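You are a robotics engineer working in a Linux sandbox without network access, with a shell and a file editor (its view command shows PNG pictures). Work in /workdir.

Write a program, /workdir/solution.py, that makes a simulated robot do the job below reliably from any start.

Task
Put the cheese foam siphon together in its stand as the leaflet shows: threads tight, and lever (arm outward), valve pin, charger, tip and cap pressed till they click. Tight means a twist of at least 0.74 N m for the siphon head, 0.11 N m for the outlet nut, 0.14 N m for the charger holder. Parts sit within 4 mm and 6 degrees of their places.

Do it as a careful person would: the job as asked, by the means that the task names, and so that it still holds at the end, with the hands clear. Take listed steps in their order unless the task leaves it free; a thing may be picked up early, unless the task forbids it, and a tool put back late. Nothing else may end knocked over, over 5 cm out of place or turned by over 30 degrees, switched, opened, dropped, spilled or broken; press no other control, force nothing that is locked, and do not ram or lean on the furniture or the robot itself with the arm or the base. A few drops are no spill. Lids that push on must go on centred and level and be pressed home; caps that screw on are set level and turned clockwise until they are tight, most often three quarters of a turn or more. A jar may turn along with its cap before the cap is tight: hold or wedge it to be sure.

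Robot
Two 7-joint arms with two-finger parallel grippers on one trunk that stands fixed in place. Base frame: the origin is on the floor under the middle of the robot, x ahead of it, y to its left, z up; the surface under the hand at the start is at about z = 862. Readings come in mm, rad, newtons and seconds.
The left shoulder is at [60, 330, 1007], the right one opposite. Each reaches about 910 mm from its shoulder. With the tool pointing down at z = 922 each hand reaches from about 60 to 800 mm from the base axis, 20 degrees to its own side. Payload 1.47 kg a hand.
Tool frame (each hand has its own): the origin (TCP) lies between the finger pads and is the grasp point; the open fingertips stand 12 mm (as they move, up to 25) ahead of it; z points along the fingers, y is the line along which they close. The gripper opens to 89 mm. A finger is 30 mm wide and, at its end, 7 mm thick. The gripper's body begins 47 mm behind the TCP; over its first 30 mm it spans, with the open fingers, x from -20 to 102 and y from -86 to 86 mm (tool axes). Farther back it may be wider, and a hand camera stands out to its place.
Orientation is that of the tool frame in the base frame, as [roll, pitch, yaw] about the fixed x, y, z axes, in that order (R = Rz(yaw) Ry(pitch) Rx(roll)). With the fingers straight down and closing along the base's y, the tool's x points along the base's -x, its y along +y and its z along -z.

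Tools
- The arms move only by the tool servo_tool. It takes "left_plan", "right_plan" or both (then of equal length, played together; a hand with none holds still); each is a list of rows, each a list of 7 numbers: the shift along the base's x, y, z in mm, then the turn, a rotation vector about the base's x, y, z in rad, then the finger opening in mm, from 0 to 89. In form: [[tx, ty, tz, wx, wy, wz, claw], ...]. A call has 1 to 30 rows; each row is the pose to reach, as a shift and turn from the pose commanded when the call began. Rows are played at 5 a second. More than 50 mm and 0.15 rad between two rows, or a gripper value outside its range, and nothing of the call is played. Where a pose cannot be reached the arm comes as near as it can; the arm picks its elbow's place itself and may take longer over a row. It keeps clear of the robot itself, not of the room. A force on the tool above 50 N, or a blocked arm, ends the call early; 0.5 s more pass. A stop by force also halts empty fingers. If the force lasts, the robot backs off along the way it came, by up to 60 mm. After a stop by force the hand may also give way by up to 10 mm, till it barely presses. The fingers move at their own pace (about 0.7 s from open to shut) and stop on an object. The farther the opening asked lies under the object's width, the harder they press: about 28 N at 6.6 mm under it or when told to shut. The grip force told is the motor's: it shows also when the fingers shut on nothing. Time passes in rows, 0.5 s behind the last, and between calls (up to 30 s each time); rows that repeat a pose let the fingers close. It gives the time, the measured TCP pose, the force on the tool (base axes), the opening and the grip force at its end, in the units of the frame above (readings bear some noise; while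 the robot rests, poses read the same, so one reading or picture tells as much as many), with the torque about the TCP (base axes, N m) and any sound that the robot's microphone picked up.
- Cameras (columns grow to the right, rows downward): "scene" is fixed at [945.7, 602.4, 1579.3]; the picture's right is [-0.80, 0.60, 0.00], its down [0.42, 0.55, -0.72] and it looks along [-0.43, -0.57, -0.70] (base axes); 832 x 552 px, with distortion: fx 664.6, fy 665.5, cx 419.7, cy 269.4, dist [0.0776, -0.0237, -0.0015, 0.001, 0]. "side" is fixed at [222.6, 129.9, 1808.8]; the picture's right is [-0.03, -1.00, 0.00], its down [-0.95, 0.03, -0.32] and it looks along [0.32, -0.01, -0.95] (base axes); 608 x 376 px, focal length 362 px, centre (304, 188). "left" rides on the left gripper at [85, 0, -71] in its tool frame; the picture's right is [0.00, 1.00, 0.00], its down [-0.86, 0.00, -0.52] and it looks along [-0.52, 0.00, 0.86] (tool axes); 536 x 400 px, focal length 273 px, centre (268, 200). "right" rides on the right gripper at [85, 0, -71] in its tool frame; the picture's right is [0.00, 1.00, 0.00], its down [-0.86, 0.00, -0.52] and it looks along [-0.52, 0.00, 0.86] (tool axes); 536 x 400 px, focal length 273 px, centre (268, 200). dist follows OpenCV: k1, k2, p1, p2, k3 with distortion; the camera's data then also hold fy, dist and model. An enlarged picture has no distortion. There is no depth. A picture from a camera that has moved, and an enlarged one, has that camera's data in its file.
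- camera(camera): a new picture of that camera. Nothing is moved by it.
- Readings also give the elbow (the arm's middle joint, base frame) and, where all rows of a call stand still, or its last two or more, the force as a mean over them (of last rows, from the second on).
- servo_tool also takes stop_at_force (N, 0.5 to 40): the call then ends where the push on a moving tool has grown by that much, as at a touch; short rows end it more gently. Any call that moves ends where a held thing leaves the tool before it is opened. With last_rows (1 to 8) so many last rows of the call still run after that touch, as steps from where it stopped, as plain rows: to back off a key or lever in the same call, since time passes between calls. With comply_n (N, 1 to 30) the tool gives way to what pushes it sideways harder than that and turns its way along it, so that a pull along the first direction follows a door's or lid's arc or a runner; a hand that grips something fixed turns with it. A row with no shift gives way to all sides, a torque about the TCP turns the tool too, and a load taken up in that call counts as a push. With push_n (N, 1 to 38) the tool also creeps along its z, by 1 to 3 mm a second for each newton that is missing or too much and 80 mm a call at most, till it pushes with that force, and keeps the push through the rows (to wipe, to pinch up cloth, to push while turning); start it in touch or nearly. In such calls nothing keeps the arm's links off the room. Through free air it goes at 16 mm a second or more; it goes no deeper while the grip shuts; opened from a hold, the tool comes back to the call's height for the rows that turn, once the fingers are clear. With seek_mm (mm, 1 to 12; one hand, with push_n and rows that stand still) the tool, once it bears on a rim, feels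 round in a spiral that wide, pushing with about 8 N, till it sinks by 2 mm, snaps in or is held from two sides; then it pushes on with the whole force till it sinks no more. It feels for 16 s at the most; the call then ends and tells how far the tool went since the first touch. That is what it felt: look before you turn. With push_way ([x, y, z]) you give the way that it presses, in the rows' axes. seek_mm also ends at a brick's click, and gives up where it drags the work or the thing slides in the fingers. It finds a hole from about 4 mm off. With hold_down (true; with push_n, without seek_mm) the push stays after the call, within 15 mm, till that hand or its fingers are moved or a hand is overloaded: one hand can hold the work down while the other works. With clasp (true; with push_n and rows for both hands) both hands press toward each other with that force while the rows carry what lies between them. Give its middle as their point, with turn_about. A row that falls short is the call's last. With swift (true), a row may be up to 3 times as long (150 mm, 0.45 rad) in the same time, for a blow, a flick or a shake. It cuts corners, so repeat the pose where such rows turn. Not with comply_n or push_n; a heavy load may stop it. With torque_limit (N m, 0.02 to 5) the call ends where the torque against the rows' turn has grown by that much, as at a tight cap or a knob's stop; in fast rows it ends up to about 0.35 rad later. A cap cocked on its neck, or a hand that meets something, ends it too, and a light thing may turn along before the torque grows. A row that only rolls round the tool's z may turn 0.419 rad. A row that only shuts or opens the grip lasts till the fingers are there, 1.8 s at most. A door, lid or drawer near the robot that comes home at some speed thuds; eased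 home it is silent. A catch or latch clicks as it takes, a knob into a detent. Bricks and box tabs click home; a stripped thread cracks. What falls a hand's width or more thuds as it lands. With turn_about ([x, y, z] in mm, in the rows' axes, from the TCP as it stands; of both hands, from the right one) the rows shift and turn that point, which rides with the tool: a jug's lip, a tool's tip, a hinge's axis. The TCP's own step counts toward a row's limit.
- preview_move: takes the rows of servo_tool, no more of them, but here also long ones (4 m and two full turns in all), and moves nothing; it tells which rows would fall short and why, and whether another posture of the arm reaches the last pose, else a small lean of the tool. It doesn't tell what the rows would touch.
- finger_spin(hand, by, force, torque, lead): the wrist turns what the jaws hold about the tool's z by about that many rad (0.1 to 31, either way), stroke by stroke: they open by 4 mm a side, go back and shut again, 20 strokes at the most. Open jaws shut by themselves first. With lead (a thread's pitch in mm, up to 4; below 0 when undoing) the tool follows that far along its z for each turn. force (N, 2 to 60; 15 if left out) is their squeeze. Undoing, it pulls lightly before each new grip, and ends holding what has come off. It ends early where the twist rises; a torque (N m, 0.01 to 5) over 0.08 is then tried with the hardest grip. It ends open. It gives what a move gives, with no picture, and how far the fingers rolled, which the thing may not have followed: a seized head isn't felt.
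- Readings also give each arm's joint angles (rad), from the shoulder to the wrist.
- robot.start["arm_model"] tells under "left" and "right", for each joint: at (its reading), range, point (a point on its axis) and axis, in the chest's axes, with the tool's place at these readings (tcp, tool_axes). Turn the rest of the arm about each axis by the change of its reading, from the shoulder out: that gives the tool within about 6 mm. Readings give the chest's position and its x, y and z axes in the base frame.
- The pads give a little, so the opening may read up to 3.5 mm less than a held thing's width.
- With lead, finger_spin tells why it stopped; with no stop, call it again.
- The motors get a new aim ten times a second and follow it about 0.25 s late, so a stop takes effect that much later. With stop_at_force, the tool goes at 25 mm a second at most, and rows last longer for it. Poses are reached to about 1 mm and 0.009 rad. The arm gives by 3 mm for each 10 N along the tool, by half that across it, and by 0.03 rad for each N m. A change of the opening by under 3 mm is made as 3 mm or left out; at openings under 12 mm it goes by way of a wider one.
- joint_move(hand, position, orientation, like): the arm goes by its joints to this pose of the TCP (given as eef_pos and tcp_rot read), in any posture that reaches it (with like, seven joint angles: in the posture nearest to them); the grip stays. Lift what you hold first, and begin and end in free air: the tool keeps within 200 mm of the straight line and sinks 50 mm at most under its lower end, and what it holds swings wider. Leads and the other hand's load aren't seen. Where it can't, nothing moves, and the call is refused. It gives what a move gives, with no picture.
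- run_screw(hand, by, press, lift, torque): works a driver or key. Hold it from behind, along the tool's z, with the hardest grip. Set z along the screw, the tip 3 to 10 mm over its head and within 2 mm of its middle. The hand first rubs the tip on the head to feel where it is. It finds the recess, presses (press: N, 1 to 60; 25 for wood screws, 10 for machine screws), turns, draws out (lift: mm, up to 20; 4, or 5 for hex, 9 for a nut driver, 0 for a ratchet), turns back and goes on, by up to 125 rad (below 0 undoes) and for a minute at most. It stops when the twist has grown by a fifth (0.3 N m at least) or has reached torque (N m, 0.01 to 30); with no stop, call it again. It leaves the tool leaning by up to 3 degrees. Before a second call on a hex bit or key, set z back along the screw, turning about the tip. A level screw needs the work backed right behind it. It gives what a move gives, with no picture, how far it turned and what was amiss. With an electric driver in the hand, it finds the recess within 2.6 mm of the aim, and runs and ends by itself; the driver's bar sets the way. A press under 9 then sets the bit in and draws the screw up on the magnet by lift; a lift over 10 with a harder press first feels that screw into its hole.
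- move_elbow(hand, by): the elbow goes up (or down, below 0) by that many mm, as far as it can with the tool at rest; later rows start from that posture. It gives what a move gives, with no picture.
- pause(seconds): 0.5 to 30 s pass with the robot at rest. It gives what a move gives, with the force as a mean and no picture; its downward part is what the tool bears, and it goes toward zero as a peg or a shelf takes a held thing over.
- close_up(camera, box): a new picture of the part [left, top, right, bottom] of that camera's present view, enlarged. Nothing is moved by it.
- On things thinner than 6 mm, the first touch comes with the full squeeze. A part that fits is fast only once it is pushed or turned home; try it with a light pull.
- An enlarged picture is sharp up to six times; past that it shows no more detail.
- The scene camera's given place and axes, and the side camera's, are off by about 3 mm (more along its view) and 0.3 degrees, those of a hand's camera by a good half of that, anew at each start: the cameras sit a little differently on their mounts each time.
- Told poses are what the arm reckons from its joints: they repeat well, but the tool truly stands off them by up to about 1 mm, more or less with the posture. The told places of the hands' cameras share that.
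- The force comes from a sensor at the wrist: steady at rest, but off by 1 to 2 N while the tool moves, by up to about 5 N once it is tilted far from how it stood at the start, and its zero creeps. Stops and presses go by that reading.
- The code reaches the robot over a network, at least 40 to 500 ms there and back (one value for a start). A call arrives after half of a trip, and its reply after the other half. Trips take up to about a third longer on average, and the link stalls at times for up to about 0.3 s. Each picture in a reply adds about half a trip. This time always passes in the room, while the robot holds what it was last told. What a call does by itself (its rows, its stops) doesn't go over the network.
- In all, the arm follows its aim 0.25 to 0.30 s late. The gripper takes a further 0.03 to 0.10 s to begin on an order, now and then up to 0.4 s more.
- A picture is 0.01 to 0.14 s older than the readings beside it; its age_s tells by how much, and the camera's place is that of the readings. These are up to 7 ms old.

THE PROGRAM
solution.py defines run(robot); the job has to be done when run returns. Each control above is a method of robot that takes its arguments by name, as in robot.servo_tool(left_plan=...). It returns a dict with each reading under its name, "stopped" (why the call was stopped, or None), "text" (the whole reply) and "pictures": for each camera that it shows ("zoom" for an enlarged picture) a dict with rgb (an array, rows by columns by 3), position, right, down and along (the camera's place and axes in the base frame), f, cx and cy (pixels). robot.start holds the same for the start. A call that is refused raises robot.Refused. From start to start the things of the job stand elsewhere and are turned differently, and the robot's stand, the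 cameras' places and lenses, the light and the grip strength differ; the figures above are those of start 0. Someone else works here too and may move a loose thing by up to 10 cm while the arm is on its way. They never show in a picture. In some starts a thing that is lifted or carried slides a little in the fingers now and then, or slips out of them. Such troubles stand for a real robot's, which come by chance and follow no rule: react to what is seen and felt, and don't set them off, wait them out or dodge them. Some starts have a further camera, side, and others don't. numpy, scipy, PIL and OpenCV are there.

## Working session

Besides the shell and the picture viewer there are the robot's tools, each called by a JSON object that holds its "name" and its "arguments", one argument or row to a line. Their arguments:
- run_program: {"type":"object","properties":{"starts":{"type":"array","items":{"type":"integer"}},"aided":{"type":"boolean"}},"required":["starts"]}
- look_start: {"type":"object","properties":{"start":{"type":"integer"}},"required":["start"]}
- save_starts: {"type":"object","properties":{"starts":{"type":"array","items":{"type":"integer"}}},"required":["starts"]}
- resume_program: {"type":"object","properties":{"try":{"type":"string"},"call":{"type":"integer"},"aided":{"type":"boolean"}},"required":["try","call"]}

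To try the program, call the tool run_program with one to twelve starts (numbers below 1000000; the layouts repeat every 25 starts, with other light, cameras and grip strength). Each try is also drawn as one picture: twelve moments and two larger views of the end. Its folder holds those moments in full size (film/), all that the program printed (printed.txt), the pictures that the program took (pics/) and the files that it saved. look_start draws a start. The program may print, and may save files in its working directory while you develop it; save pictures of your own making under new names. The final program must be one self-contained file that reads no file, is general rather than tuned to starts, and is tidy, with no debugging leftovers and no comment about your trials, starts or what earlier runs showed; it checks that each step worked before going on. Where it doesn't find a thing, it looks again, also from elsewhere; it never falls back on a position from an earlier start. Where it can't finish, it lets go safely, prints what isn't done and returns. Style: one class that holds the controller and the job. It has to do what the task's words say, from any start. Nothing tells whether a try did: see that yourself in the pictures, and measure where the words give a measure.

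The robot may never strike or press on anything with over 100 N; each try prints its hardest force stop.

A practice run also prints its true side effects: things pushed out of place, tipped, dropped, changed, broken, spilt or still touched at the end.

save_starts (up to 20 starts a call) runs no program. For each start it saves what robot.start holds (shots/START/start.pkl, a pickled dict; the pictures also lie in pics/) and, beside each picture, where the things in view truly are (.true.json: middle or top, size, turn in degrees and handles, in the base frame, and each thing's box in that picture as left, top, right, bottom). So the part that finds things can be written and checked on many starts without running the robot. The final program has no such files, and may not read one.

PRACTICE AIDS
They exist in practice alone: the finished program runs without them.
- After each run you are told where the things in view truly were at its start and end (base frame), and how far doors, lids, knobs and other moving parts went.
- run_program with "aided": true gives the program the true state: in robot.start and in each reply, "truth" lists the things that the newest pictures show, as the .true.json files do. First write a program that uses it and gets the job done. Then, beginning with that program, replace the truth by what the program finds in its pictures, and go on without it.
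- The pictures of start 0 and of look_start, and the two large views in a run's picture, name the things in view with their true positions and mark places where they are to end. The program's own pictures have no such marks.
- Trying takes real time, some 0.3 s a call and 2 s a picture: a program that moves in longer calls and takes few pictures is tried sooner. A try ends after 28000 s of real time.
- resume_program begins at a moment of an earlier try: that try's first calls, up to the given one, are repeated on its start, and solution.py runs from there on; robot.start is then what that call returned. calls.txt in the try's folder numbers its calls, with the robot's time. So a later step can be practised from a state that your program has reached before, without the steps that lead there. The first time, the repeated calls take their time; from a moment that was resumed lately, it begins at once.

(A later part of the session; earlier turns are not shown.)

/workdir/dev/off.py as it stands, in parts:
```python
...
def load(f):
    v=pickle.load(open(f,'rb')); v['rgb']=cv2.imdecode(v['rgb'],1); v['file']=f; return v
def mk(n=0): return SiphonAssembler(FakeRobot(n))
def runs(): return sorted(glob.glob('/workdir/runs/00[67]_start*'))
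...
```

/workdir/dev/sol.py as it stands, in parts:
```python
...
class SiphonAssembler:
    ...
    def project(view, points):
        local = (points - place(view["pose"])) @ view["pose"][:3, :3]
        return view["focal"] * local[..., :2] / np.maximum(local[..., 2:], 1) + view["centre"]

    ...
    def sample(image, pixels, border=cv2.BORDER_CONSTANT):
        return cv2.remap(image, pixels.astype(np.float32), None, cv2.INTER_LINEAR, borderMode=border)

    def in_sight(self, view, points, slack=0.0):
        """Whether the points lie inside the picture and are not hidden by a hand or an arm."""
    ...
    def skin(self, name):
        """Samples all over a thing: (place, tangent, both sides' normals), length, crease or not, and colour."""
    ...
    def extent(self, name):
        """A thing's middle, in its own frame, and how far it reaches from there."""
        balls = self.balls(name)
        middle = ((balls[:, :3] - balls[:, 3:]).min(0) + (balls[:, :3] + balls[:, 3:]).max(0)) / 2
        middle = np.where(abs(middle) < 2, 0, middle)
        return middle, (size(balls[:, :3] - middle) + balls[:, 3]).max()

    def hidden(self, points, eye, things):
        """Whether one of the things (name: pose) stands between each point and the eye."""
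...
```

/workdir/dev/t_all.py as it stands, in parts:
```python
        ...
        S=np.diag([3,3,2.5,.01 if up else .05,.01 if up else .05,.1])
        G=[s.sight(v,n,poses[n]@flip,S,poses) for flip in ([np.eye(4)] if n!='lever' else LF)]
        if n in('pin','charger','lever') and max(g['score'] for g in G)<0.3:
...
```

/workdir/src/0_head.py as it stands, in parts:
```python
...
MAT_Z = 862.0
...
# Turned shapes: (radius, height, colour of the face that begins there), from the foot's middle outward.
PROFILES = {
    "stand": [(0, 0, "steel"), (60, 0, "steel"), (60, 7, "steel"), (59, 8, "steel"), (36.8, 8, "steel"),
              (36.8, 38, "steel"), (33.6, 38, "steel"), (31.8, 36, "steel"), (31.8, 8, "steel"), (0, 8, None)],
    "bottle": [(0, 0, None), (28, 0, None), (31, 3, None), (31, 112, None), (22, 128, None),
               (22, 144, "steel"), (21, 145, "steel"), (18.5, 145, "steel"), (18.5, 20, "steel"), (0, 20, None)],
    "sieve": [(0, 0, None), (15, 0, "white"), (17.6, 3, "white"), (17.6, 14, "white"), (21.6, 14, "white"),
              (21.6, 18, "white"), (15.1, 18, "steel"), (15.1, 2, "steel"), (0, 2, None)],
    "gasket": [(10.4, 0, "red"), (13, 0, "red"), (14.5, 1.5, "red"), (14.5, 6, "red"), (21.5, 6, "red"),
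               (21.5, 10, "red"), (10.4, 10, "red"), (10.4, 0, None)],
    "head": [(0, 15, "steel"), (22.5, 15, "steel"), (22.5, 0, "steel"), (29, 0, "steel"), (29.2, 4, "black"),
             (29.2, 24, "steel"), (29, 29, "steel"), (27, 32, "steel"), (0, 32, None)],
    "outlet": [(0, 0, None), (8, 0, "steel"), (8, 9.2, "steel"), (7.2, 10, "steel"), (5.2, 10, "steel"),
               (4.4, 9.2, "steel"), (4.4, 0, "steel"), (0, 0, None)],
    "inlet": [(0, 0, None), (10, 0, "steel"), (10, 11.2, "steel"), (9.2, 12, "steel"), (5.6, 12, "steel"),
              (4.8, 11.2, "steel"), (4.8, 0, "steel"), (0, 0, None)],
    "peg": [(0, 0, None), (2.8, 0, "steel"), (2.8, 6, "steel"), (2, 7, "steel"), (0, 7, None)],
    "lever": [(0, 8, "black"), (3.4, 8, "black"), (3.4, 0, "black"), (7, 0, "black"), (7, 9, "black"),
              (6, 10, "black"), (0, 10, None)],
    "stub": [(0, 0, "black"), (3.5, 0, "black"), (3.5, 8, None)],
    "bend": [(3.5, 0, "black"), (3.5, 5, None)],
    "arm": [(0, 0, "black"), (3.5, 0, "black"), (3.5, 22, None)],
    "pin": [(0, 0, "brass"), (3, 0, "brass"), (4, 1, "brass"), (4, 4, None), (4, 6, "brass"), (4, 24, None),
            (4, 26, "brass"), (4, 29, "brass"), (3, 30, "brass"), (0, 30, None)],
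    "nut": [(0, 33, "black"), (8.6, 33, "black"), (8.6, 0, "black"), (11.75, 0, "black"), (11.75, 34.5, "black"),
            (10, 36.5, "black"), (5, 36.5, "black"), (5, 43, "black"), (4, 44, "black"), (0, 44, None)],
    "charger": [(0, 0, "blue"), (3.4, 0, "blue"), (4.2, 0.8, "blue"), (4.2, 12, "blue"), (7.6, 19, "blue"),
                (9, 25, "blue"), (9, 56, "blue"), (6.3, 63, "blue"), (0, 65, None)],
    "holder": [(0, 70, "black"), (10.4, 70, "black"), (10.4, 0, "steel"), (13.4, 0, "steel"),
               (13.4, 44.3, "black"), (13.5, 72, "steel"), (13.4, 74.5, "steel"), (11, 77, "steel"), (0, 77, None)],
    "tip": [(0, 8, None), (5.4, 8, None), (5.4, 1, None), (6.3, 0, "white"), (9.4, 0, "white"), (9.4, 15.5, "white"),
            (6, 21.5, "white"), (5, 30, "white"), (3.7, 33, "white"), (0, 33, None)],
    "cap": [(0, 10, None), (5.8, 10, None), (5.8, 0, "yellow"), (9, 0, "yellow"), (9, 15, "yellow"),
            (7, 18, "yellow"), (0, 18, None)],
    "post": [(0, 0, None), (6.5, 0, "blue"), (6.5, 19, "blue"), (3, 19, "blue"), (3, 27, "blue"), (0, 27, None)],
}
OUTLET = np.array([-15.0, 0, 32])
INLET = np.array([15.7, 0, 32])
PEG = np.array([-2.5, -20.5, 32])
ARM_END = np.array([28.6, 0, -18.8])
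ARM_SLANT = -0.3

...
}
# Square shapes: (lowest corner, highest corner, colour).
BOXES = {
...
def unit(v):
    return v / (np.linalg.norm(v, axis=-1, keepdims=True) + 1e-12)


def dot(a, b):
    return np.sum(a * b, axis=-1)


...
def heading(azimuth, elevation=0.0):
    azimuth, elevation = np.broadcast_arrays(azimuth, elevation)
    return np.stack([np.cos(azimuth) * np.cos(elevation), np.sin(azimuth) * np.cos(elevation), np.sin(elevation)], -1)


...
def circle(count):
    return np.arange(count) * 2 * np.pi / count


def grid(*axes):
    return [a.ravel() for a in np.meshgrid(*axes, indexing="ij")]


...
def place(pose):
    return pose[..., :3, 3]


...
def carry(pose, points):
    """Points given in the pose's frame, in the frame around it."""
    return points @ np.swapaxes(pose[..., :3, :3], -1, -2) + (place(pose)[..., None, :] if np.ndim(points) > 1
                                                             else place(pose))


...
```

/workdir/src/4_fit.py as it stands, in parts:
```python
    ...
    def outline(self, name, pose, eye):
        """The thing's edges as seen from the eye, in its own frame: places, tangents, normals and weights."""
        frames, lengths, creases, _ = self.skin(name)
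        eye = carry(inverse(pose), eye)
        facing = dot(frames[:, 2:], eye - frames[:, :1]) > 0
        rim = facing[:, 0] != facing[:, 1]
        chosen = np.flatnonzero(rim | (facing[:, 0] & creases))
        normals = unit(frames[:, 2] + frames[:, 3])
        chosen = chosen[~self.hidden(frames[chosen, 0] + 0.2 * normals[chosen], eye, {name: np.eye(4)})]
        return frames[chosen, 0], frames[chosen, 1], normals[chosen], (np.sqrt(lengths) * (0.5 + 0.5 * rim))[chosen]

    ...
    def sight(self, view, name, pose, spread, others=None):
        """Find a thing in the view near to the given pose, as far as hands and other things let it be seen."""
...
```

View /workdir/tmp/ref_lever.jpg

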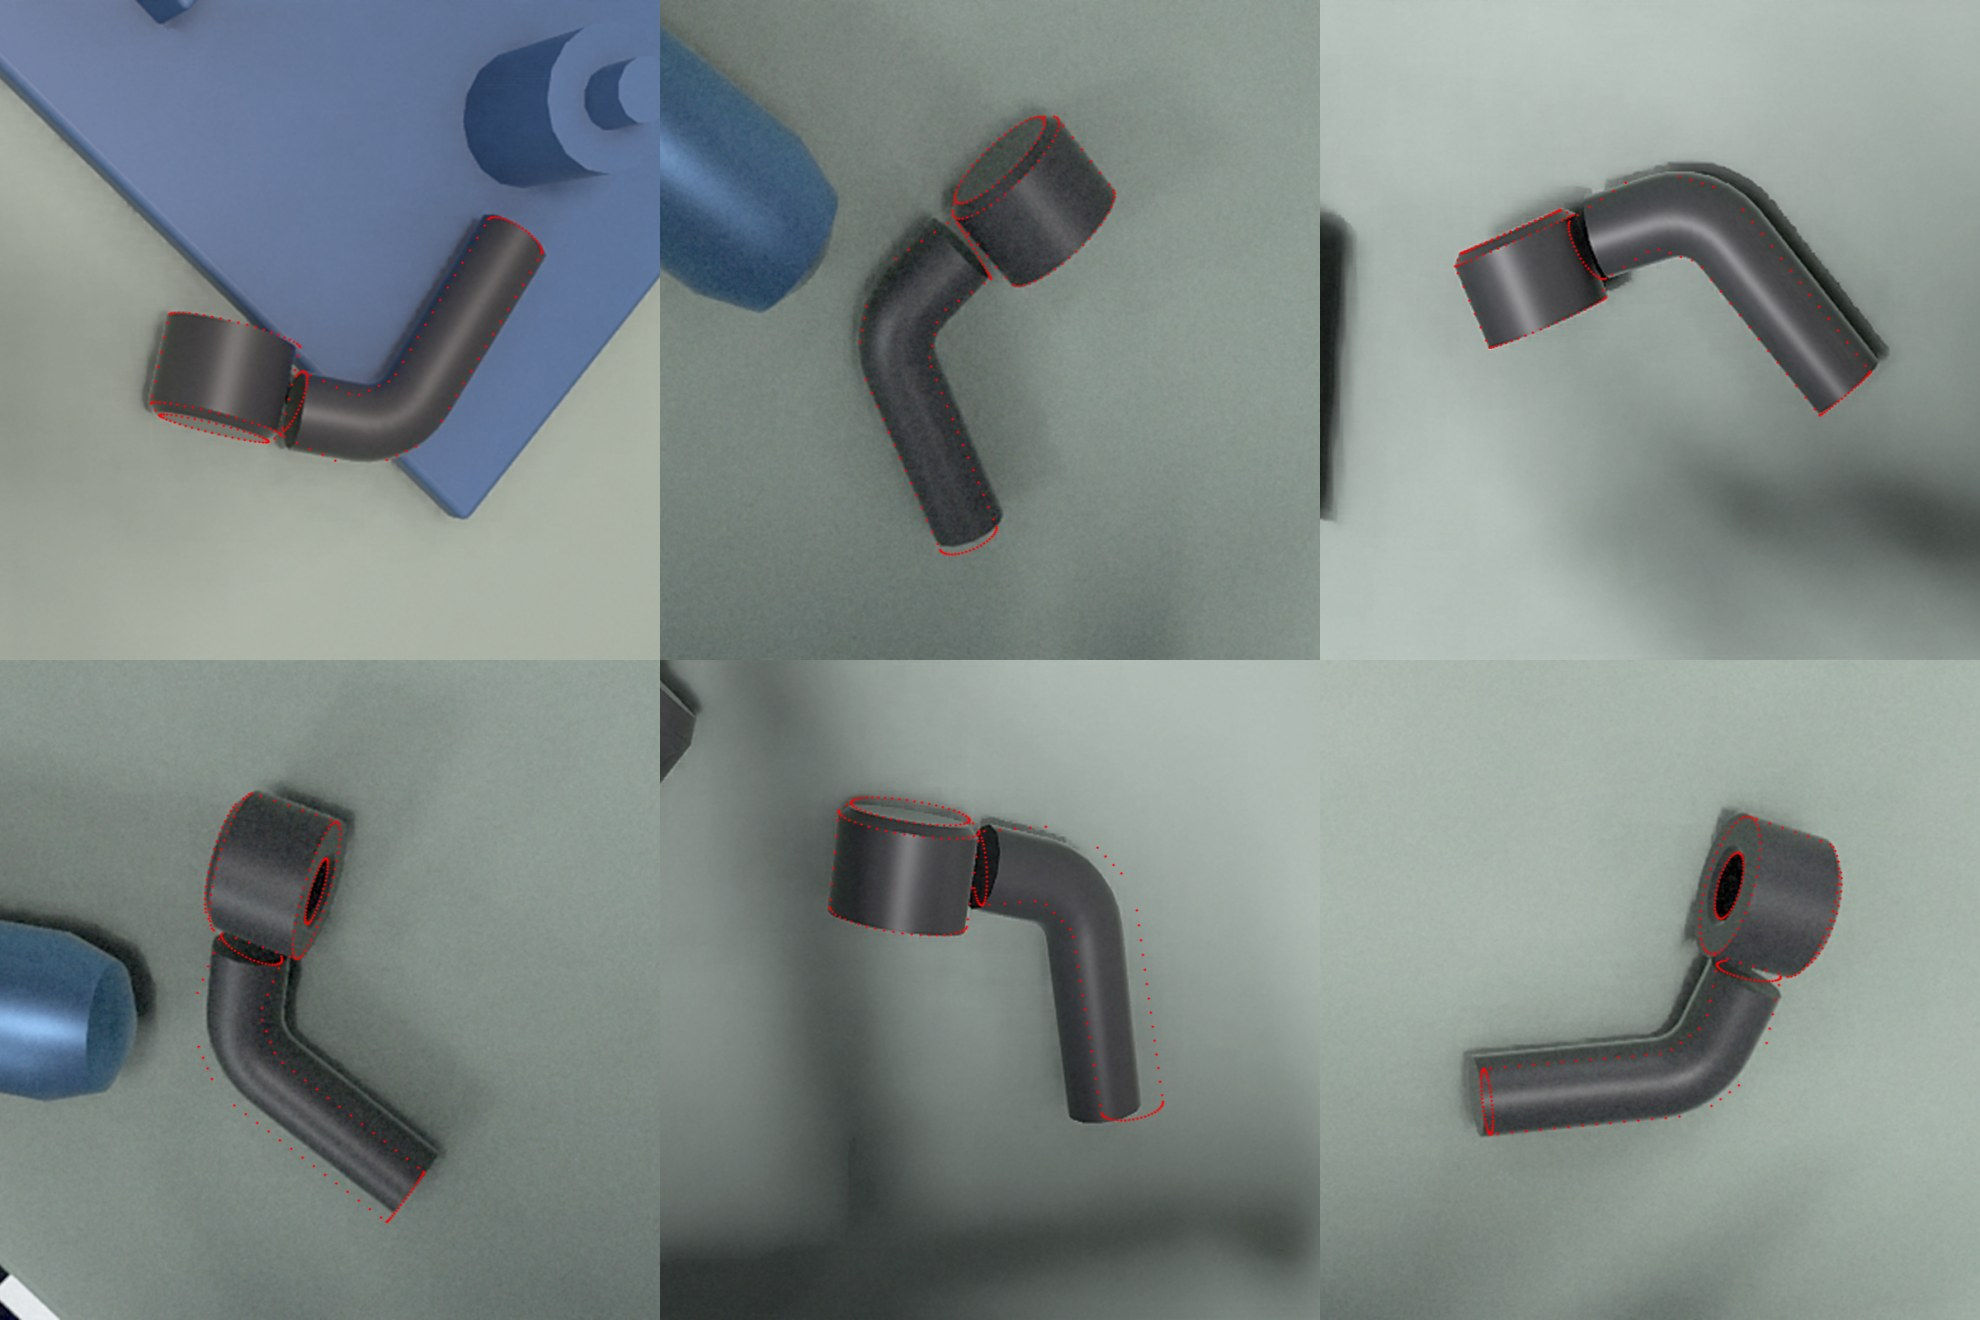

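```bash
cd /workdir && ls src dev tmp | head -80
```

```text
dev:
e1.py
e2.py
e3.py
hook.py
lib0.py
mk
mont.py
off.py
rect.py
sol.py
soldev.py
t_all.py
t_fing.py
t_fit.py
t_ref.py
t_rz.py

src:
0_head.py
1_init.py
2_plan.py
3_see.py
4_fit.py
9_run.py

tmp:
a.jpg
a.png
a.txt
b.jpg
fits.pkl
m.jpg
m0.png
m1.png
m2.png
n.jpg
ref_bottle.jpg
ref_cap.jpg
ref_charger.jpg
ref_gasket.jpg
ref_head.jpg
ref_holder.jpg
ref_lever.jpg
ref_nut.jpg
ref_pin.jpg
ref_sieve.jpg
ref_stand.jpg
ref_tip.jpg
```

```bash
cd /workdir && python3 - <<'E'
s=open('src/0_head.py').read()
a=s.index('PROFILES = {'); b=s.index('# Square shapes')
s=s[:a]+'''PROFILES = {
    "stand": [(0, 0, "steel"), (60, 0, "steel"), (60, 6.6, "steel"), (58.8, 8, "steel"), (36.8, 8, "steel"),
              (36.8, 38, "steel"), (33.7, 38, "steel"), (32.2, 36, "steel"), (32.2, 8, "steel"), (0, 8, None)],
    "bottle": [(0, 0, None), (27, 0, None), (31, 4, None), (31, 112.4, None), (22, 128.3, None),
               (22, 145, "steel"), (18.8, 145, "steel"), (18.8, 20, "steel"), (0, 20, None)],
    "sieve": [(0, 0, None), (15, 0, "white"), (17.6, 3, "white"), (17.6, 14, "white"), (21.5, 14, "white"),
              (21.5, 18, "white"), (15, 18, "steel"), (15, 3.1, "steel"), (0, 3.1, None)],
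    "gasket": [(10.4, 0, "red"), (13, 0, "red"), (14.5, 1.5, "red"), (14.5, 6, "red"), (21.4, 6, "red"),
               (21.4, 10, "red"), (10.4, 10, "red"), (10.4, 0, None)],
    "head": [(0, 15, "steel"), (22.5, 15, "steel"), (22.5, 0, "steel"), (29, 0, "steel"), (29.2, 4.2, "black"),
             (29.2, 24, "steel"), (29, 28.8, "steel"), (27, 32, "steel"), (0, 32, None)],
    "outlet": [(0, 0, None), (8, 0, "steel"), (8, 9.2, "steel"), (7.2, 10, "steel"), (5.2, 10, "steel"),
               (4.5, 9, "steel"), (4.5, 0, "steel"), (0, 0, None)],
    "inlet": [(0, 0, None), (10, 0, "steel"), (10, 11.2, "steel"), (9.2, 12, "steel"), (5.6, 12, "steel"),
              (4.8, 11.2, "steel"), (4.8, 0, "steel"), (0, 0, None)],
    "peg": [(0, 0, None), (3, 0, "steel"), (3, 6, "steel"), (2, 7, "steel"), (0, 7, None)],
    "lever": [(0, 8, "black"), (3.4, 8, "black"), (3.4, 0, "black"), (7, 0, "black"), (7, 9, "black"),
              (6, 10, "black"), (0, 10, None)],
    "stub": [(0, 0, "black"), (4, 0, "black"), (3.95, 7, None)],
    "bend": [(3.95, 0, "black"), (3.95, 3, None)],
    "arm": [(0, 0, "black"), (3.5, 0, "black"), (3.9, 19, None)],
    "pin": [(0, 0, "brass"), (2.8, 0, "brass"), (3.85, 1, "brass"), (3.85, 4, None), (3.85, 5.9, "brass"),
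            (3.85, 24.1, None), (3.85, 26, "brass"), (3.85, 29, "brass"), (2.8, 30, "brass"), (0, 30, None)],
    "nut": [(0, 33, "black"), (8.9, 33, "black"), (8.9, 0, "black"), (11.6, 0, "black"), (11.6, 34.1, "black"),
            (10.6, 36, "black"), (4.8, 36, "black"), (4.8, 43, "black"), (3.8, 44, "black"), (0, 44, None)],
    "charger": [(0, 0, "blue"), (3.1, 0, "blue"), (4.1, 0.9, "blue"), (4.1, 12.7, "blue"), (7.8, 20, "blue"),
                (8.9, 25, "blue"), (8.9, 56.8, "blue"), (6.8, 62.9, "blue"), (0, 65.2, None)],
    "holder": [(0, 70, "black"), (11.5, 70, "black"), (11.5, 0, "steel"), (13.5, 0, "steel"),
               (13.5, 44.1, "black"), (13.8, 72, "steel"), (13.3, 74.3, "steel"), (11, 77, "steel"), (0, 77, None)],
    "tip": [(0, 8, None), (5.3, 8, None), (5.3, 0.8, None), (6.1, 0, "white"), (9.5, 0, "white"), (9.5, 16, "white"),
            (6, 22, "white"), (5, 31, "white"), (4, 33, "white"), (0, 33, None)],
    "cap": [(0, 10, None), (5.8, 10, None), (5.8, 0, "yellow"), (9, 0, "yellow"), (9, 15, "yellow"),
            (7, 18, "yellow"), (0, 18, None)],
    "post": [(0, 0, None), (7.5, 0, "blue"), (7.5, 19, "blue"), (3, 19, "blue"), (3, 27, "blue"), (0, 27, None)],
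}
OUTLET = np.array([-16.0, 0, 32])
INLET = np.array([15.0, 0, 32])
PEG = np.array([-3.3, -20.9, 32])
ARM_END = np.array([28.7, 0, -18.1])
ARM_SLANT = -0.34

# Things that are more than one turned shape: (profile, where its foot is, its turn about y).
COMPOUNDS = {
    "head": [("head", (0, 0, 0), 0), ("outlet", OUTLET, 0), ("inlet", INLET, 0), ("peg", PEG, 0)],
    "lever": [("lever", (0, 0, 0), 0), ("stub", (7.7, 0, 5.3), 1.5), ("bend", (20.3, 0, 3.3), -0.95),
              ("arm", ARM_END, ARM_SLANT)],
    "block": [("post", (60, 6, 4), 0)],
    "leaflet": [],
}
'''+s[b:]
open('src/0_head.py','w').write(s)
s=open('src/4_fit.py').read()
s=s.replace("(np.sqrt(lengths) * (0.5 + 0.5 * rim))","(lengths * (0.4 + 0.6 * rim))")
open('src/4_fit.py','w').write(s)
s=open('dev/t_all.py').read()
s=s.replace("        G=[s.sight(v,n,poses[n]@flip,S,poses)","        if n=='lever': S[3,3]=S[4,4]=0.15\n        G=[s.sight(v,n,poses[n]@flip,S,poses)")
open('dev/t_all.py','w').write(s)
E
dev/mk e3; cd dev; (python3 t_all.py stand bottle head lever nut; python3 t_ref.py stand bottle head > ../tmp/a.txt & python3 t_ref.py lever nut; wait; cat ../tmp/a.txt)
```

```text
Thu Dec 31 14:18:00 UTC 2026
stand    [0.48 0.49 0.52 0.53 0.54 0.54 0.55 0.55 0.55 0.56 0.57 0.57 0.57 0.58 0.58 0.62 0.62 0.63 0.64 0.65] dz -1.4 +- 2.0
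bottle   [0.25 0.44 0.47 0.49 0.53 0.55 0.56 0.57 0.59 0.59 0.6  0.62 0.63 0.63 0.63 0.67 0.68 0.7  0.7  0.7 ] dz -0.2 +- 1.6
head     [0.31 0.37 0.37 0.39 0.39 0.4  0.41 0.41 0.41 0.42 0.43 0.43 0.44 0.44 0.45 0.46 0.46 0.48 0.49 0.49] dz -0.4 +- 1.4
lever    [0.12 0.16 0.22 0.22 0.33 0.37 0.4  0.4  0.4  0.43 0.46 0.47 0.48 0.5  0.51 0.52 0.53 0.53 0.54 0.54] dz 0.3 +- 1.0
nut      [0.46 0.59 0.6  0.62 0.64 0.65 0.66 0.67 0.67 0.68 0.69 0.7  0.71 0.71 0.72 0.72 0.73 0.73 0.74 0.75] dz 0.7 +- 1.8
lever 0 17 score 0.45 min 0.22 dz 0.32
lever 6 17 score 0.58 min 0.18 dz -0.07
   lever [0. 0. 0.] 0.000 [(0, 8.0), (3.89, 8.0), (3.89, -0.0), (7.03, 0.0), (7.03, 9.14), (6.01, 10.1), (0, 10.1)]
   stub [7.84 0.   5.75] 1.576 [(0, 0.0), (4.42, 0.0), (3.86, 6.94)]
   bend [20.28  0.    3.23] -0.961 [(4.0, -0.0), (4.0, 2.99)]
   arm [ 28.22   0.   -18.14] -0.335 [(0, -0.0), (4.04, -0.0), (3.99, 19.01)]
nut 0 20 score 0.67 min 0.46 dz 1.44
nut 6 20 score 0.69 min 0.50 dz 0.01
   nut [0. 0. 0.] 0.000 [(0, 33.0), (8.97, 33.0), (8.97, -0.0), (11.66, 0.0), (11.66, 34.35), (10.65, 36.34), (4.84, 36.34), (4.84, 43.45), (3.79, 44.39), (0, 44.39)]
stand 0 22 score 0.57 min 0.47 dz -0.71
stand 6 22 score 0.62 min 0.53 dz 0.02
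   stand [0. 0. 0.] 0.000 [(0, -0.0), (59.64, -0.0), (59.64, 7.09), (58.55, 8.87), (36.6, 8.87), (36.6, 37.98), (33.56, 37.98), (32.16, 36.36), (32.16, 9.58), (0, 9.58)]
bottle 0 21 score 0.59 min 0.26 dz -0.78
bottle 6 21 score 0.61 min 0.45 dz 0.18
   bottle [0. 0. 0.] 0.000 [(0, 0.0), (24.06, 0.0), (30.82, 5.13), (30.82, 113.06), (21.85, 128.96), (21.85, 145.93), (18.75, 145.93), (18.75, 20.0), (0, 20.0)]
head 0 26 score 0.46 min 0.37 dz -0.33
head 6 26 score 0.50 min 0.40 dz 0.36
   head [0. 0. 0.] 0.000 [(0, 15.0), (22.5, 15.0), (22.5, -0.0), (28.87, -0.0), (29.02, 4.11), (29.02, 23.59), (28.96, 28.08), (26.96, 31.58), (0, 31.58)]
   outlet [-16.39  -0.61  32.  ] 0.000 [(0, -0.0), (7.81, -0.0), (7.81, 9.93), (7.26, 10.2), (5.07, 10.2), (4.53, 8.79), (4.53, 0.0), (0, 0.0)]
   inlet [14.99  0.23 32.  ] 0.000 [(0, 0.0), (9.81, 0.0), (9.81, 10.93), (9.28, 11.38), (5.62, 11.38), (4.79, 10.67), (4.79, -0.0), (0, -0.0)]
   peg [ -2.69 -21.01  32.  ] 0.000 [(0, -0.0), (2.96, -0.0), (2.96, 5.51), (2.0, 6.49), (0, 6.49)]
```

View /workdir/tmp/ref_head.jpg

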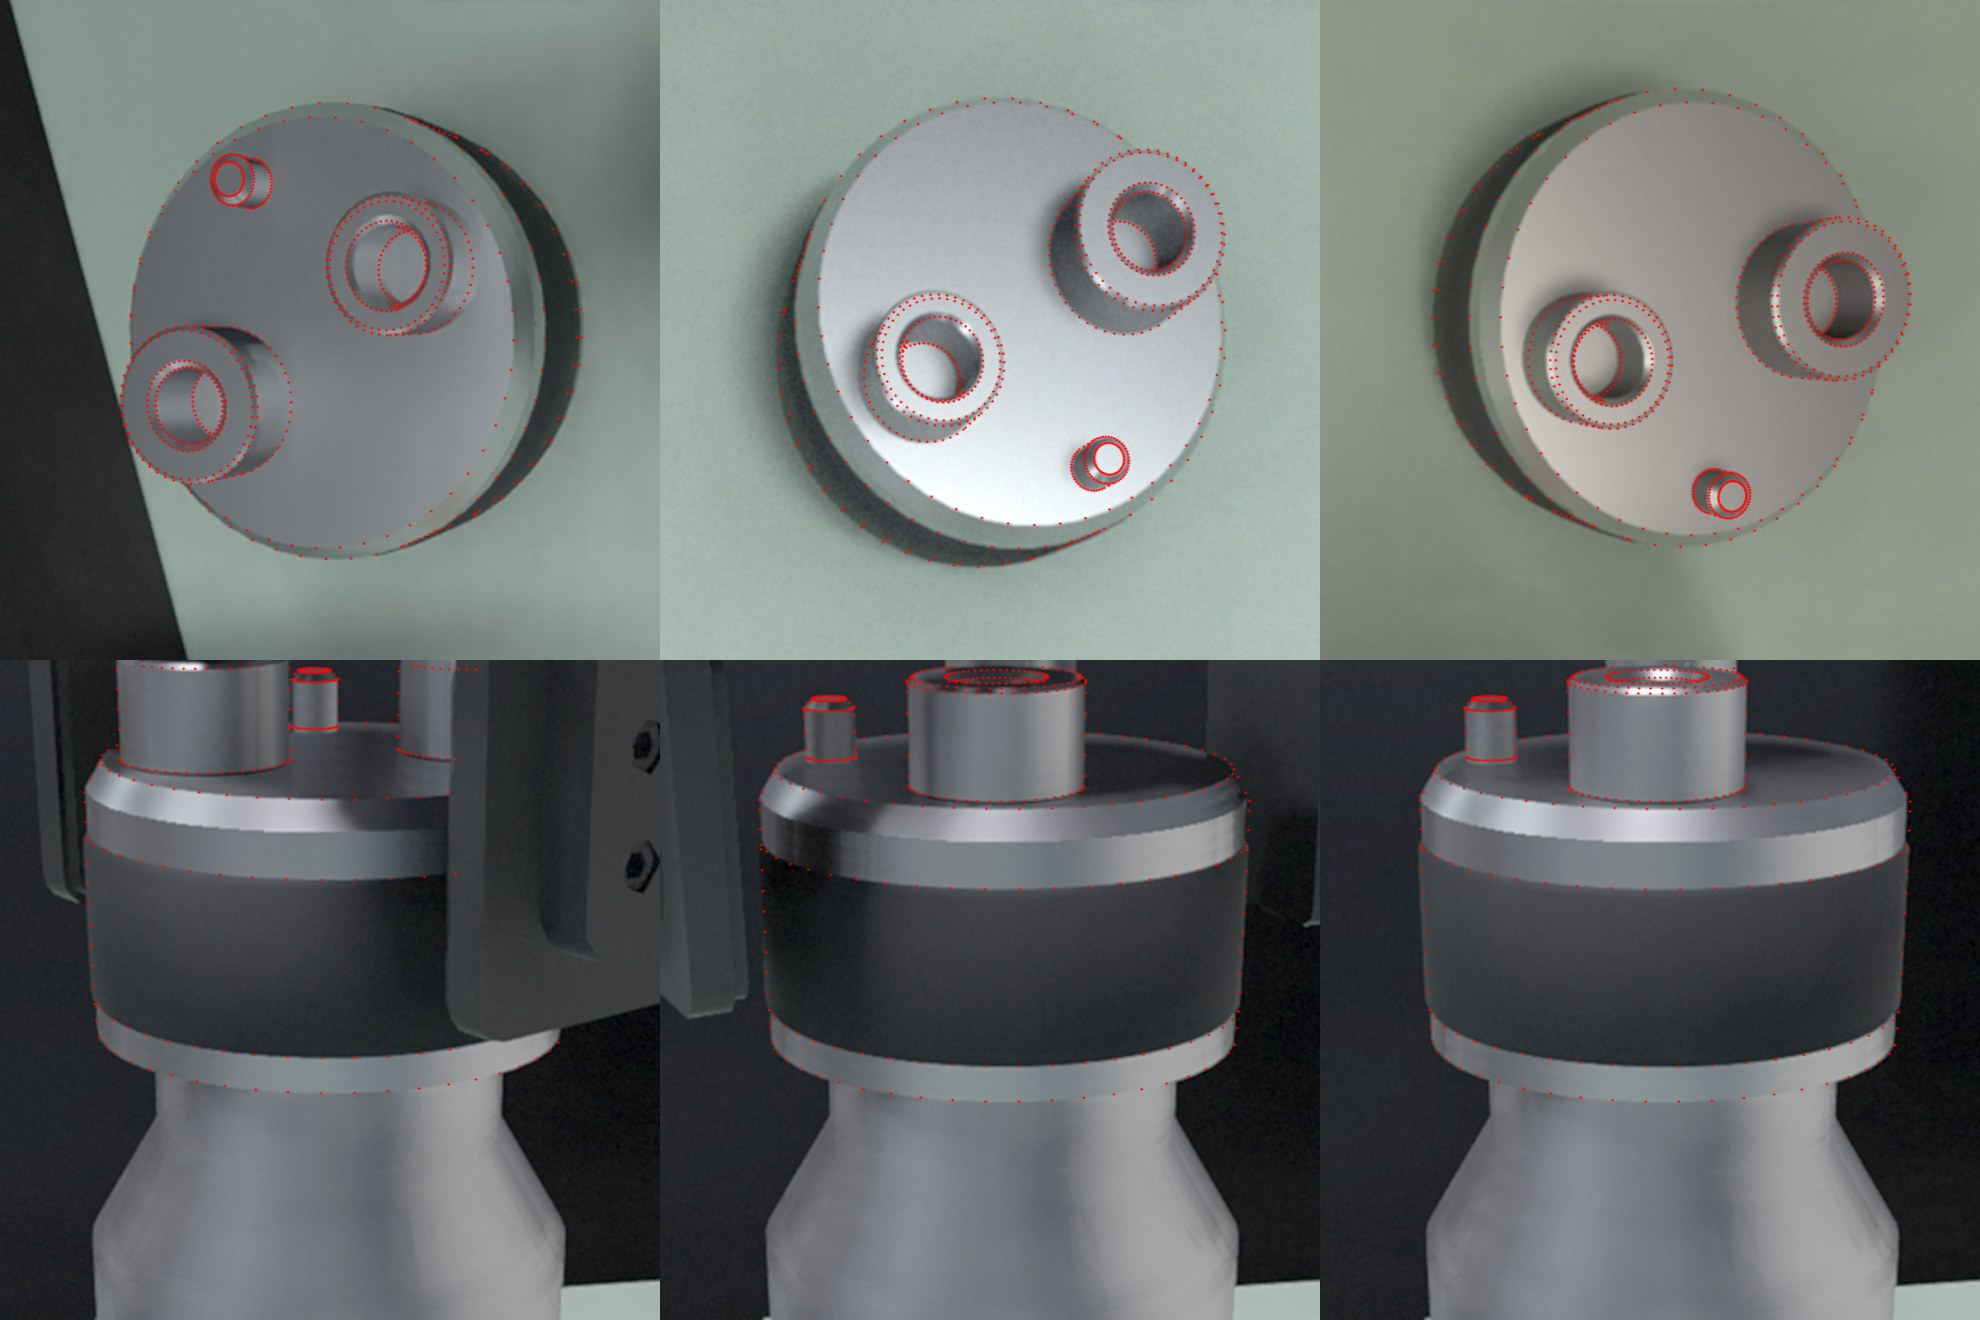

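```bash
cd /workdir && python3 - <<'E'
import re
s=open('src/0_head.py').read()
def rep(name,new):
    global s
    s,k=re.subn(r'    "%s": \[\([\d(].*?None\)\],\n'%name,new,s,count=1,flags=re.S); assert k==1,name
rep('stand','''    "stand": [(0, 0, "steel"), (59.7, 0, "steel"), (59.7, 7.1, "steel"), (58.6, 8.9, "steel"), (36.6, 8.9, "steel"),
              (36.6, 38, "steel"), (33.6, 38, "steel"), (32.2, 36.4, "steel"), (32.2, 9.5, "steel"), (0, 9.5, None)],
''')
rep('bottle','''    "bottle": [(0, 0, None), (25, 0, None), (30.85, 4.8, None), (30.85, 112.4, None), (21.85, 128.3, None),
               (21.85, 145.2, "steel"), (18.75, 145.2, "steel"), (18.75, 20, "steel"), (0, 20, None)],
''')
rep('head','''    "head": [(0, 15, "steel"), (22.5, 15, "steel"), (22.5, 0, "steel"), (28.9, 0, "steel"), (29.1, 4.1, "black"),
             (29.1, 23.7, "steel"), (28.95, 28.5, "steel"), (26.95, 31.6, "steel"), (0, 31.6, None)],
''')
rep('outlet','''    "outlet": [(0, 0, None), (7.8, 0, "steel"), (7.8, 11.2, "steel"), (7.2, 11.8, "steel"), (5.2, 11.8, "steel"),
               (4.4, 11, "steel"), (4.4, 0, "steel"), (0, 0, None)],
''')
rep('inlet','''    "inlet": [(0, 0, None), (9.8, 0, "steel"), (9.8, 11.2, "steel"), (9.25, 11.8, "steel"), (5.6, 11.8, "steel"),
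              (4.8, 11, "steel"), (4.8, 0, "steel"), (0, 0, None)],
''')
rep('lever','''    "lever": [(0, 8, "black"), (3.9, 8, "black"), (3.9, 0, "black"), (7, 0, "black"), (7, 9.1, "black"),
              (6, 10.1, "black"), (0, 10.1, None)],
''')
rep('stub','''    "stub": [(0, 0, "black"), (4.1, 0, "black"), (4, 7, None)],
''')
rep('bend','''    "bend": [(4, 0, "black"), (4, 3, None)],
''')
rep('arm','''    "arm": [(0, 0, "black"), (4, 0, "black"), (4, 19, None)],
''')
s=s.replace('[-16.0, 0, 32]','[-16.7, 0, 31.6]').replace('[15.0, 0, 32]','[15.0, 0, 31.6]').replace('[-3.3, -20.9, 32]','[-3.0, -21.0, 31.6]').replace('[28.7, 0, -18.1]','[28.2, 0, -18.1]').replace('(7.7, 0, 5.3), 1.5','(7.9, 0, 5.8), 1.57')
open('src/0_head.py','w').write(s)
E
dev/mk e3; cd dev; (python3 t_all.py head lever; python3 t_ref.py head > ../tmp/a.txt & python3 t_ref.py lever; wait; cat ../tmp/a.txt)
```

```text
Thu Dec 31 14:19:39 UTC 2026
head     [0.38 0.4  0.44 0.44 0.45 0.45 0.45 0.45 0.49 0.49 0.5  0.5  0.5  0.5  0.51 0.53 0.53 0.53 0.53 0.55] dz 0.3 +- 1.3
lever    [0.16 0.16 0.21 0.34 0.39 0.52 0.55 0.6  0.6  0.61 0.62 0.63 0.64 0.66 0.67 0.67 0.67 0.69 0.69 0.71] dz -0.3 +- 1.4
lever 0 17 score 0.61 min 0.35 dz -0.25
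lever 6 17 score 0.68 min 0.38 dz -0.17
   lever [0. 0. 0.] 0.000 [(0, 8.0), (3.88, 8.0), (3.88, -0.0), (7.0, 0.0), (7.0, 9.1), (5.99, 10.07), (0, 10.07)]
   stub [8.48 0.   6.05] 1.658 [(0, 0.0), (4.05, 0.0), (3.96, 7.0)]
   bend [20.21  0.    3.19] -0.957 [(4.0, 0.0), (4.0, 3.0)]
   arm [ 28.09   0.   -18.13] -0.334 [(0, -0.0), (4.0, -0.0), (4.0, 18.98)]
head 0 26 score 0.51 min 0.40 dz 0.20
head 6 26 score 0.56 min 0.46 dz 0.16
   head [0. 0. 0.] 0.000 [(0, 15.0), (22.5, 15.0), (22.5, 0.0), (28.69, 0.0), (28.95, 4.35), (28.95, 24.06), (28.93, 28.82), (26.93, 32.2), (0, 32.2)]
   outlet [-16.96   0.48  31.6 ] 0.000 [(0, -0.0), (7.98, -0.0), (7.98, 9.34), (7.46, 12.45), (5.31, 12.45), (4.49, 11.81), (4.49, -0.0), (0, -0.0)]
   inlet [14.96 -0.41 31.6 ] 0.000 [(0, 0.0), (9.83, 0.0), (9.83, 12.06), (9.27, 12.51), (5.62, 12.51), (4.79, 11.81), (4.79, -0.0), (0, -0.0)]
   peg [ -3.58 -20.85  31.6 ] 0.000 [(0, 0.0), (2.95, 0.0), (2.95, 6.57), (1.99, 7.55), (0, 7.55)]
```

```bash
cd /workdir && python3 - <<'E'
import re
s=open('src/0_head.py').read()
def rep(name,new):
    global s
    s,k=re.subn(r'    "%s": \[\([\d(].*?None\)\],\n'%name,new,s,count=1,flags=re.S); assert k==1,name
rep('head','''    "head": [(0, 15, "steel"), (22.5, 15, "steel"), (22.5, 0, "steel"), (28.8, 0, "steel"), (29.05, 4.2, "black"),
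             (29.05, 23.9, "steel"), (28.95, 28.9, "steel"), (26.93, 32, "steel"), (0, 32, None)],
''')
rep('outlet','''    "outlet": [(0, 0, None), (7.95, 0, "steel"), (7.95, 11.4, "steel"), (7.45, 11.9, "steel"), (5.3, 11.9, "steel"),
               (4.5, 11.2, "steel"), (4.5, 0, "steel"), (0, 0, None)],
''')
rep('inlet','''    "inlet": [(0, 0, None), (9.85, 0, "steel"), (9.85, 11.4, "steel"), (9.27, 11.9, "steel"), (5.6, 11.9, "steel"),
              (4.8, 11.2, "steel"), (4.8, 0, "steel"), (0, 0, None)],
''')
rep('stub','''    "stub": [(0, 0, "black"), (4, 0, "black"), (4, 6.5, None)],
''')
s=s.replace('[-16.7, 0, 31.6]','[-17.0, 0, 32]').replace('[15.0, 0, 31.6]','[15.0, 0, 32]').replace('[-3.0, -21.0, 31.6]','[-3.0, -21, 32]').replace('[28.2, 0, -18.1]','[28.1, 0, -18.1]').replace('(7.9, 0, 5.8), 1.57','(8.5, 0, 6), 1.66').replace('(20.3, 0, 3.3), -0.95','(20.2, 0, 3.2), -0.96').replace('ARM_SLANT = -0.34','ARM_SLANT = -0.335')
open('src/0_head.py','w').write(s)
E
dev/mk e3; cd dev; python3 t_all.py; cat > t_col.py <<'E'
from off import *
s=mk(); F=pickle.load(open('/workdir/tmp/fits.pkl','rb'))
M=np.array([[1/3,1/3,1/3],[-.5,1,-.5],[1,0,-1]])
from collections import defaultdict
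D=defaultdict(list)
def feat(v,o=12): return np.log(cv2.GaussianBlur(v['rgb'],(0,0),1.0).astype(np.float32)+o)@M.T.astype(np.float32)
for r in runs():
    ref={}
    for f in sorted(glob.glob(r+'/v00[56]*')):
        v=load(f); x,y=grid(np.arange(-170,170,6),np.arange(-310,310,6)); P=carry(v['mat'],np.c_[x,y,0*x]); P=P[s.in_sight(v,P)]
        c=s.sample(v['rgb'],s.project(v,P)[None])[0]; ref[v['camera']]=np.median(c,0)
        print(f[-36:],ref[v['camera']],np.log(ref[v['camera']]+12)@M.T)
    for f,(n,p,sc) in F.items():
        if not f.startswith(r+'/') or sc<0.4: continue
        v=load(f); m=ref[v['camera']]; eye=place(v['pose'])
        ft=(np.log(cv2.GaussianBlur(v['rgb'],(0,0),1.0)/m+0.08)@M.T).astype(np.float32)
        fr,ln,cr,col=s.skin(n); P=carry(p,fr[:,0]); N=fr[:,2]@p[:3,:3].T
        ok=(dot(N,unit(eye-P))>0.45)&(col!=''); ok[ok]&=~s.hidden(P[ok]+.3*N[ok],eye,{n:p})
        for c in set(col[ok]):
            q=s.sample(ft,s.project(v,P[ok&(col==c)])[None])[0]; D[n,c].append(q[np.random.randint(len(q),size=50)])
        R=s.extent(n)[1]+5; P=carry(p,s.extent(n)[0])*(1,1,0)+MAT_Z*Z+R*heading(circle(50))
        if n in('pin','cap','tip','gasket'): D['mat',''].append(s.sample(ft,s.project(v,P)[None])[0])
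for k,q in D.items():
    q=np.concatenate(q); print('%-8s %-7s'%k,*[np.percentile(q[:,i],[3,20,50,80,97]) for i in range(3)])
E
python3 t_col.py
```

```text
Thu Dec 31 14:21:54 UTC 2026
stand    [0.52 0.54 0.56 0.57 0.58 0.6  0.6  0.61 0.62 0.62 0.63 0.63 0.64 0.65 0.65 0.67 0.68 0.7  0.71 0.72] dz -0.7 +- 2.0
bottle   [0.23 0.44 0.47 0.48 0.53 0.54 0.58 0.58 0.59 0.61 0.62 0.62 0.64 0.64 0.66 0.68 0.7  0.71 0.71 0.72] dz 0.4 +- 1.6
sieve    [0.68 0.7  0.71 0.72 0.76 0.8  0.8  0.81 0.82 0.82 0.84 0.84 0.84 0.85 0.85 0.85 0.86 0.86 0.86 0.87] dz 0.1 +- 1.7
gasket   [0.68 0.72 0.72 0.74 0.74 0.75 0.76 0.76 0.76 0.78 0.79 0.8  0.8  0.8  0.81 0.82 0.89 0.89 0.89 0.91] dz 0.0 +- 1.5
head     [0.42 0.45 0.46 0.47 0.47 0.49 0.5  0.51 0.51 0.53 0.53 0.53 0.55 0.56 0.56 0.57 0.57 0.57 0.59 0.59] dz -0.2 +- 1.4
lever    [0.14 0.18 0.22 0.4  0.48 0.57 0.58 0.63 0.63 0.66 0.67 0.67 0.67 0.69 0.7  0.73 0.75 0.78 0.8  0.81] dz -0.4 +- 1.4
pin      [0.51 0.55 0.57 0.59 0.6  0.61 0.62 0.65 0.65 0.66 0.66 0.68 0.68 0.69 0.69 0.69 0.72 0.73 0.73 0.74] dz 0.4 +- 1.3
nut      [0.46 0.59 0.6  0.62 0.64 0.65 0.66 0.67 0.67 0.68 0.69 0.7  0.71 0.71 0.72 0.72 0.73 0.73 0.74 0.75] dz 0.7 +- 1.8
charger  [0.57 0.58 0.64 0.67 0.69 0.69 0.71 0.71 0.72 0.73 0.73 0.73 0.74 0.74 0.75 0.76 0.78 0.8  0.81 0.82] dz 0.9 +- 2.1
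holder   [0.45 0.46 0.53 0.55 0.58 0.59 0.6  0.61 0.62 0.63 0.63 0.63 0.65 0.65 0.67 0.67 0.68 0.7  0.7  0.72] dz 0.7 +- 2.1
tip      [0.46 0.63 0.67 0.7  0.71 0.73 0.74 0.74 0.75 0.76 0.76 0.76 0.76 0.78 0.79 0.8  0.81 0.82 0.85 0.9 ] dz 0.8 +- 1.7
cap      [0.66 0.68 0.69 0.7  0.71 0.73 0.74 0.75 0.75 0.76 0.77 0.77 0.79 0.8  0.81 0.83 0.83 0.84 0.86 0.87] dz -0.3 +- 1.9
uns/006_start15/v005_left_survey.pkl [107. 117.  98.] [4.78 0.12 0.08]
ns/006_start15/v006_right_survey.pkl [106. 114.  98.] [4.77 0.1  0.07]
uns/006_start18/v005_left_survey.pkl [124. 140. 136.] [ 4.98  0.07 -0.08]
ns/006_start18/v006_right_survey.pkl [119. 133. 128.] [ 4.93  0.07 -0.07]
runs/007_start0/v005_left_survey.pkl [148. 166. 153.] [ 5.12  0.09 -0.03]
uns/007_start0/v006_right_survey.pkl [138. 153. 144.] [ 5.06  0.08 -0.04]
uns/007_start13/v005_left_survey.pkl [84. 94. 89.] [ 4.61  0.07 -0.05]
ns/007_start13/v006_right_survey.pkl [82. 94. 88.] [ 4.6   0.09 -0.06]
uns/007_start14/v005_left_survey.pkl [118. 139. 130.] [ 4.95  0.11 -0.09]
ns/007_start14/v006_right_survey.pkl [132. 152. 141.] [ 5.03  0.1  -0.06]
uns/007_start17/v005_left_survey.pkl [109. 118. 101.] [4.8  0.11 0.07]
ns/007_start17/v006_right_survey.pkl [ 97. 106.  93.] [4.71 0.1  0.04]
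uns/007_start19/v005_left_survey.pkl [115. 119. 103.] [4.82 0.08 0.1 ]
ns/007_start19/v006_right_survey.pkl [117. 124. 110.] [4.86 0.08 0.06]
runs/007_start2/v005_left_survey.pkl [112. 133. 123.] [ 4.9   0.11 -0.08]
uns/007_start2/v006_right_survey.pkl [129. 147. 134.] [ 5.    0.1  -0.03]
runs/007_start6/v005_left_survey.pkl [136.  139.5 118. ] [4.96 0.09 0.13]
uns/007_start6/v006_right_survey.pkl [138. 142. 119.] [4.97 0.09 0.14]
runs/007_start7/v005_left_survey.pkl [117. 136. 133.] [ 4.94  0.08 -0.12]
uns/007_start7/v006_right_survey.pkl [111. 126. 122.] [ 4.88  0.07 -0.09]
stand    steel   [-1.29 -0.65 -0.01  0.47  0.77] [-0.12 -0.11 -0.1  -0.09 -0.07] [-0.06 -0.01  0.01  0.02  0.05]
bottle   steel   [-2.3  -1.68 -1.24 -0.51  0.13] [-0.11 -0.09 -0.08 -0.05 -0.01] [-0.09 -0.04 -0.01  0.01  0.04]
sieve    white   [-0.66  0.02  0.24  0.39  0.67] [-0.1  -0.09 -0.09 -0.08 -0.07] [0.01 0.03 0.04 0.05 0.06]
sieve    steel   [-2.01 -1.1  -0.71 -0.4   0.05] [-0.11 -0.1  -0.09 -0.07 -0.03] [-0.05 -0.01  0.01  0.02  0.06]
gasket   red     [-1.63 -1.04 -0.69 -0.48 -0.27] [-0.63 -0.59 -0.56 -0.54 -0.5 ] [0.97 1.03 1.08 1.15 1.26]
mat              [-1.28 -0.5  -0.08  0.12  0.33] [-0.09 -0.    0.    0.01  0.03] [-0.05 -0.01  0.    0.01  0.19]
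head     steel   [-1.48 -0.8  -0.27  0.27  0.84] [-0.12 -0.11 -0.1  -0.09 -0.04] [-0.06 -0.01  0.01  0.02  0.05]
pin      brass   [-1.7  -1.25 -0.83 -0.39  0.33] [0.17 0.26 0.3  0.35 0.4 ] [0.81 1.09 1.21 1.29 1.4 ]
nut      black   [-1.88 -1.38 -1.15 -0.9  -0.54] [-0.11 -0.09 -0.07 -0.04  0.01] [-0.08 -0.04 -0.02  0.01  0.04]
charger  blue    [-1.54 -1.09 -0.73 -0.41  0.24] [-0.09 -0.07 -0.05 -0.01  0.03] [-0.91 -0.82 -0.78 -0.73 -0.63]
holder   black   [-2.15 -1.58 -1.29 -1.09 -0.93] [-0.11 -0.1  -0.08 -0.06 -0.02] [-0.09 -0.03 -0.01  0.02  0.04]
holder   steel   [-1.44 -0.81 -0.52 -0.15  0.54] [-0.12 -0.1  -0.08 -0.03  0.  ] [-0.13 -0.04 -0.01  0.02  0.06]
tip      white   [-0.9  -0.26  0.15  0.31  0.59] [-0.1  -0.09 -0.08 -0.07 -0.03] [-0.    0.02  0.05  0.06  0.07]
cap      yellow  [-1.62 -0.81 -0.4  -0.09  0.18] [0.2  0.28 0.35 0.47 0.68] [0.92 1.11 1.28 1.53 1.99]
lever    black   [-2.03 -1.5  -1.26 -0.96 -0.52] [-0.11 -0.09 -0.07 -0.04  0.01] [-0.11 -0.05 -0.02  0.    0.03]
```

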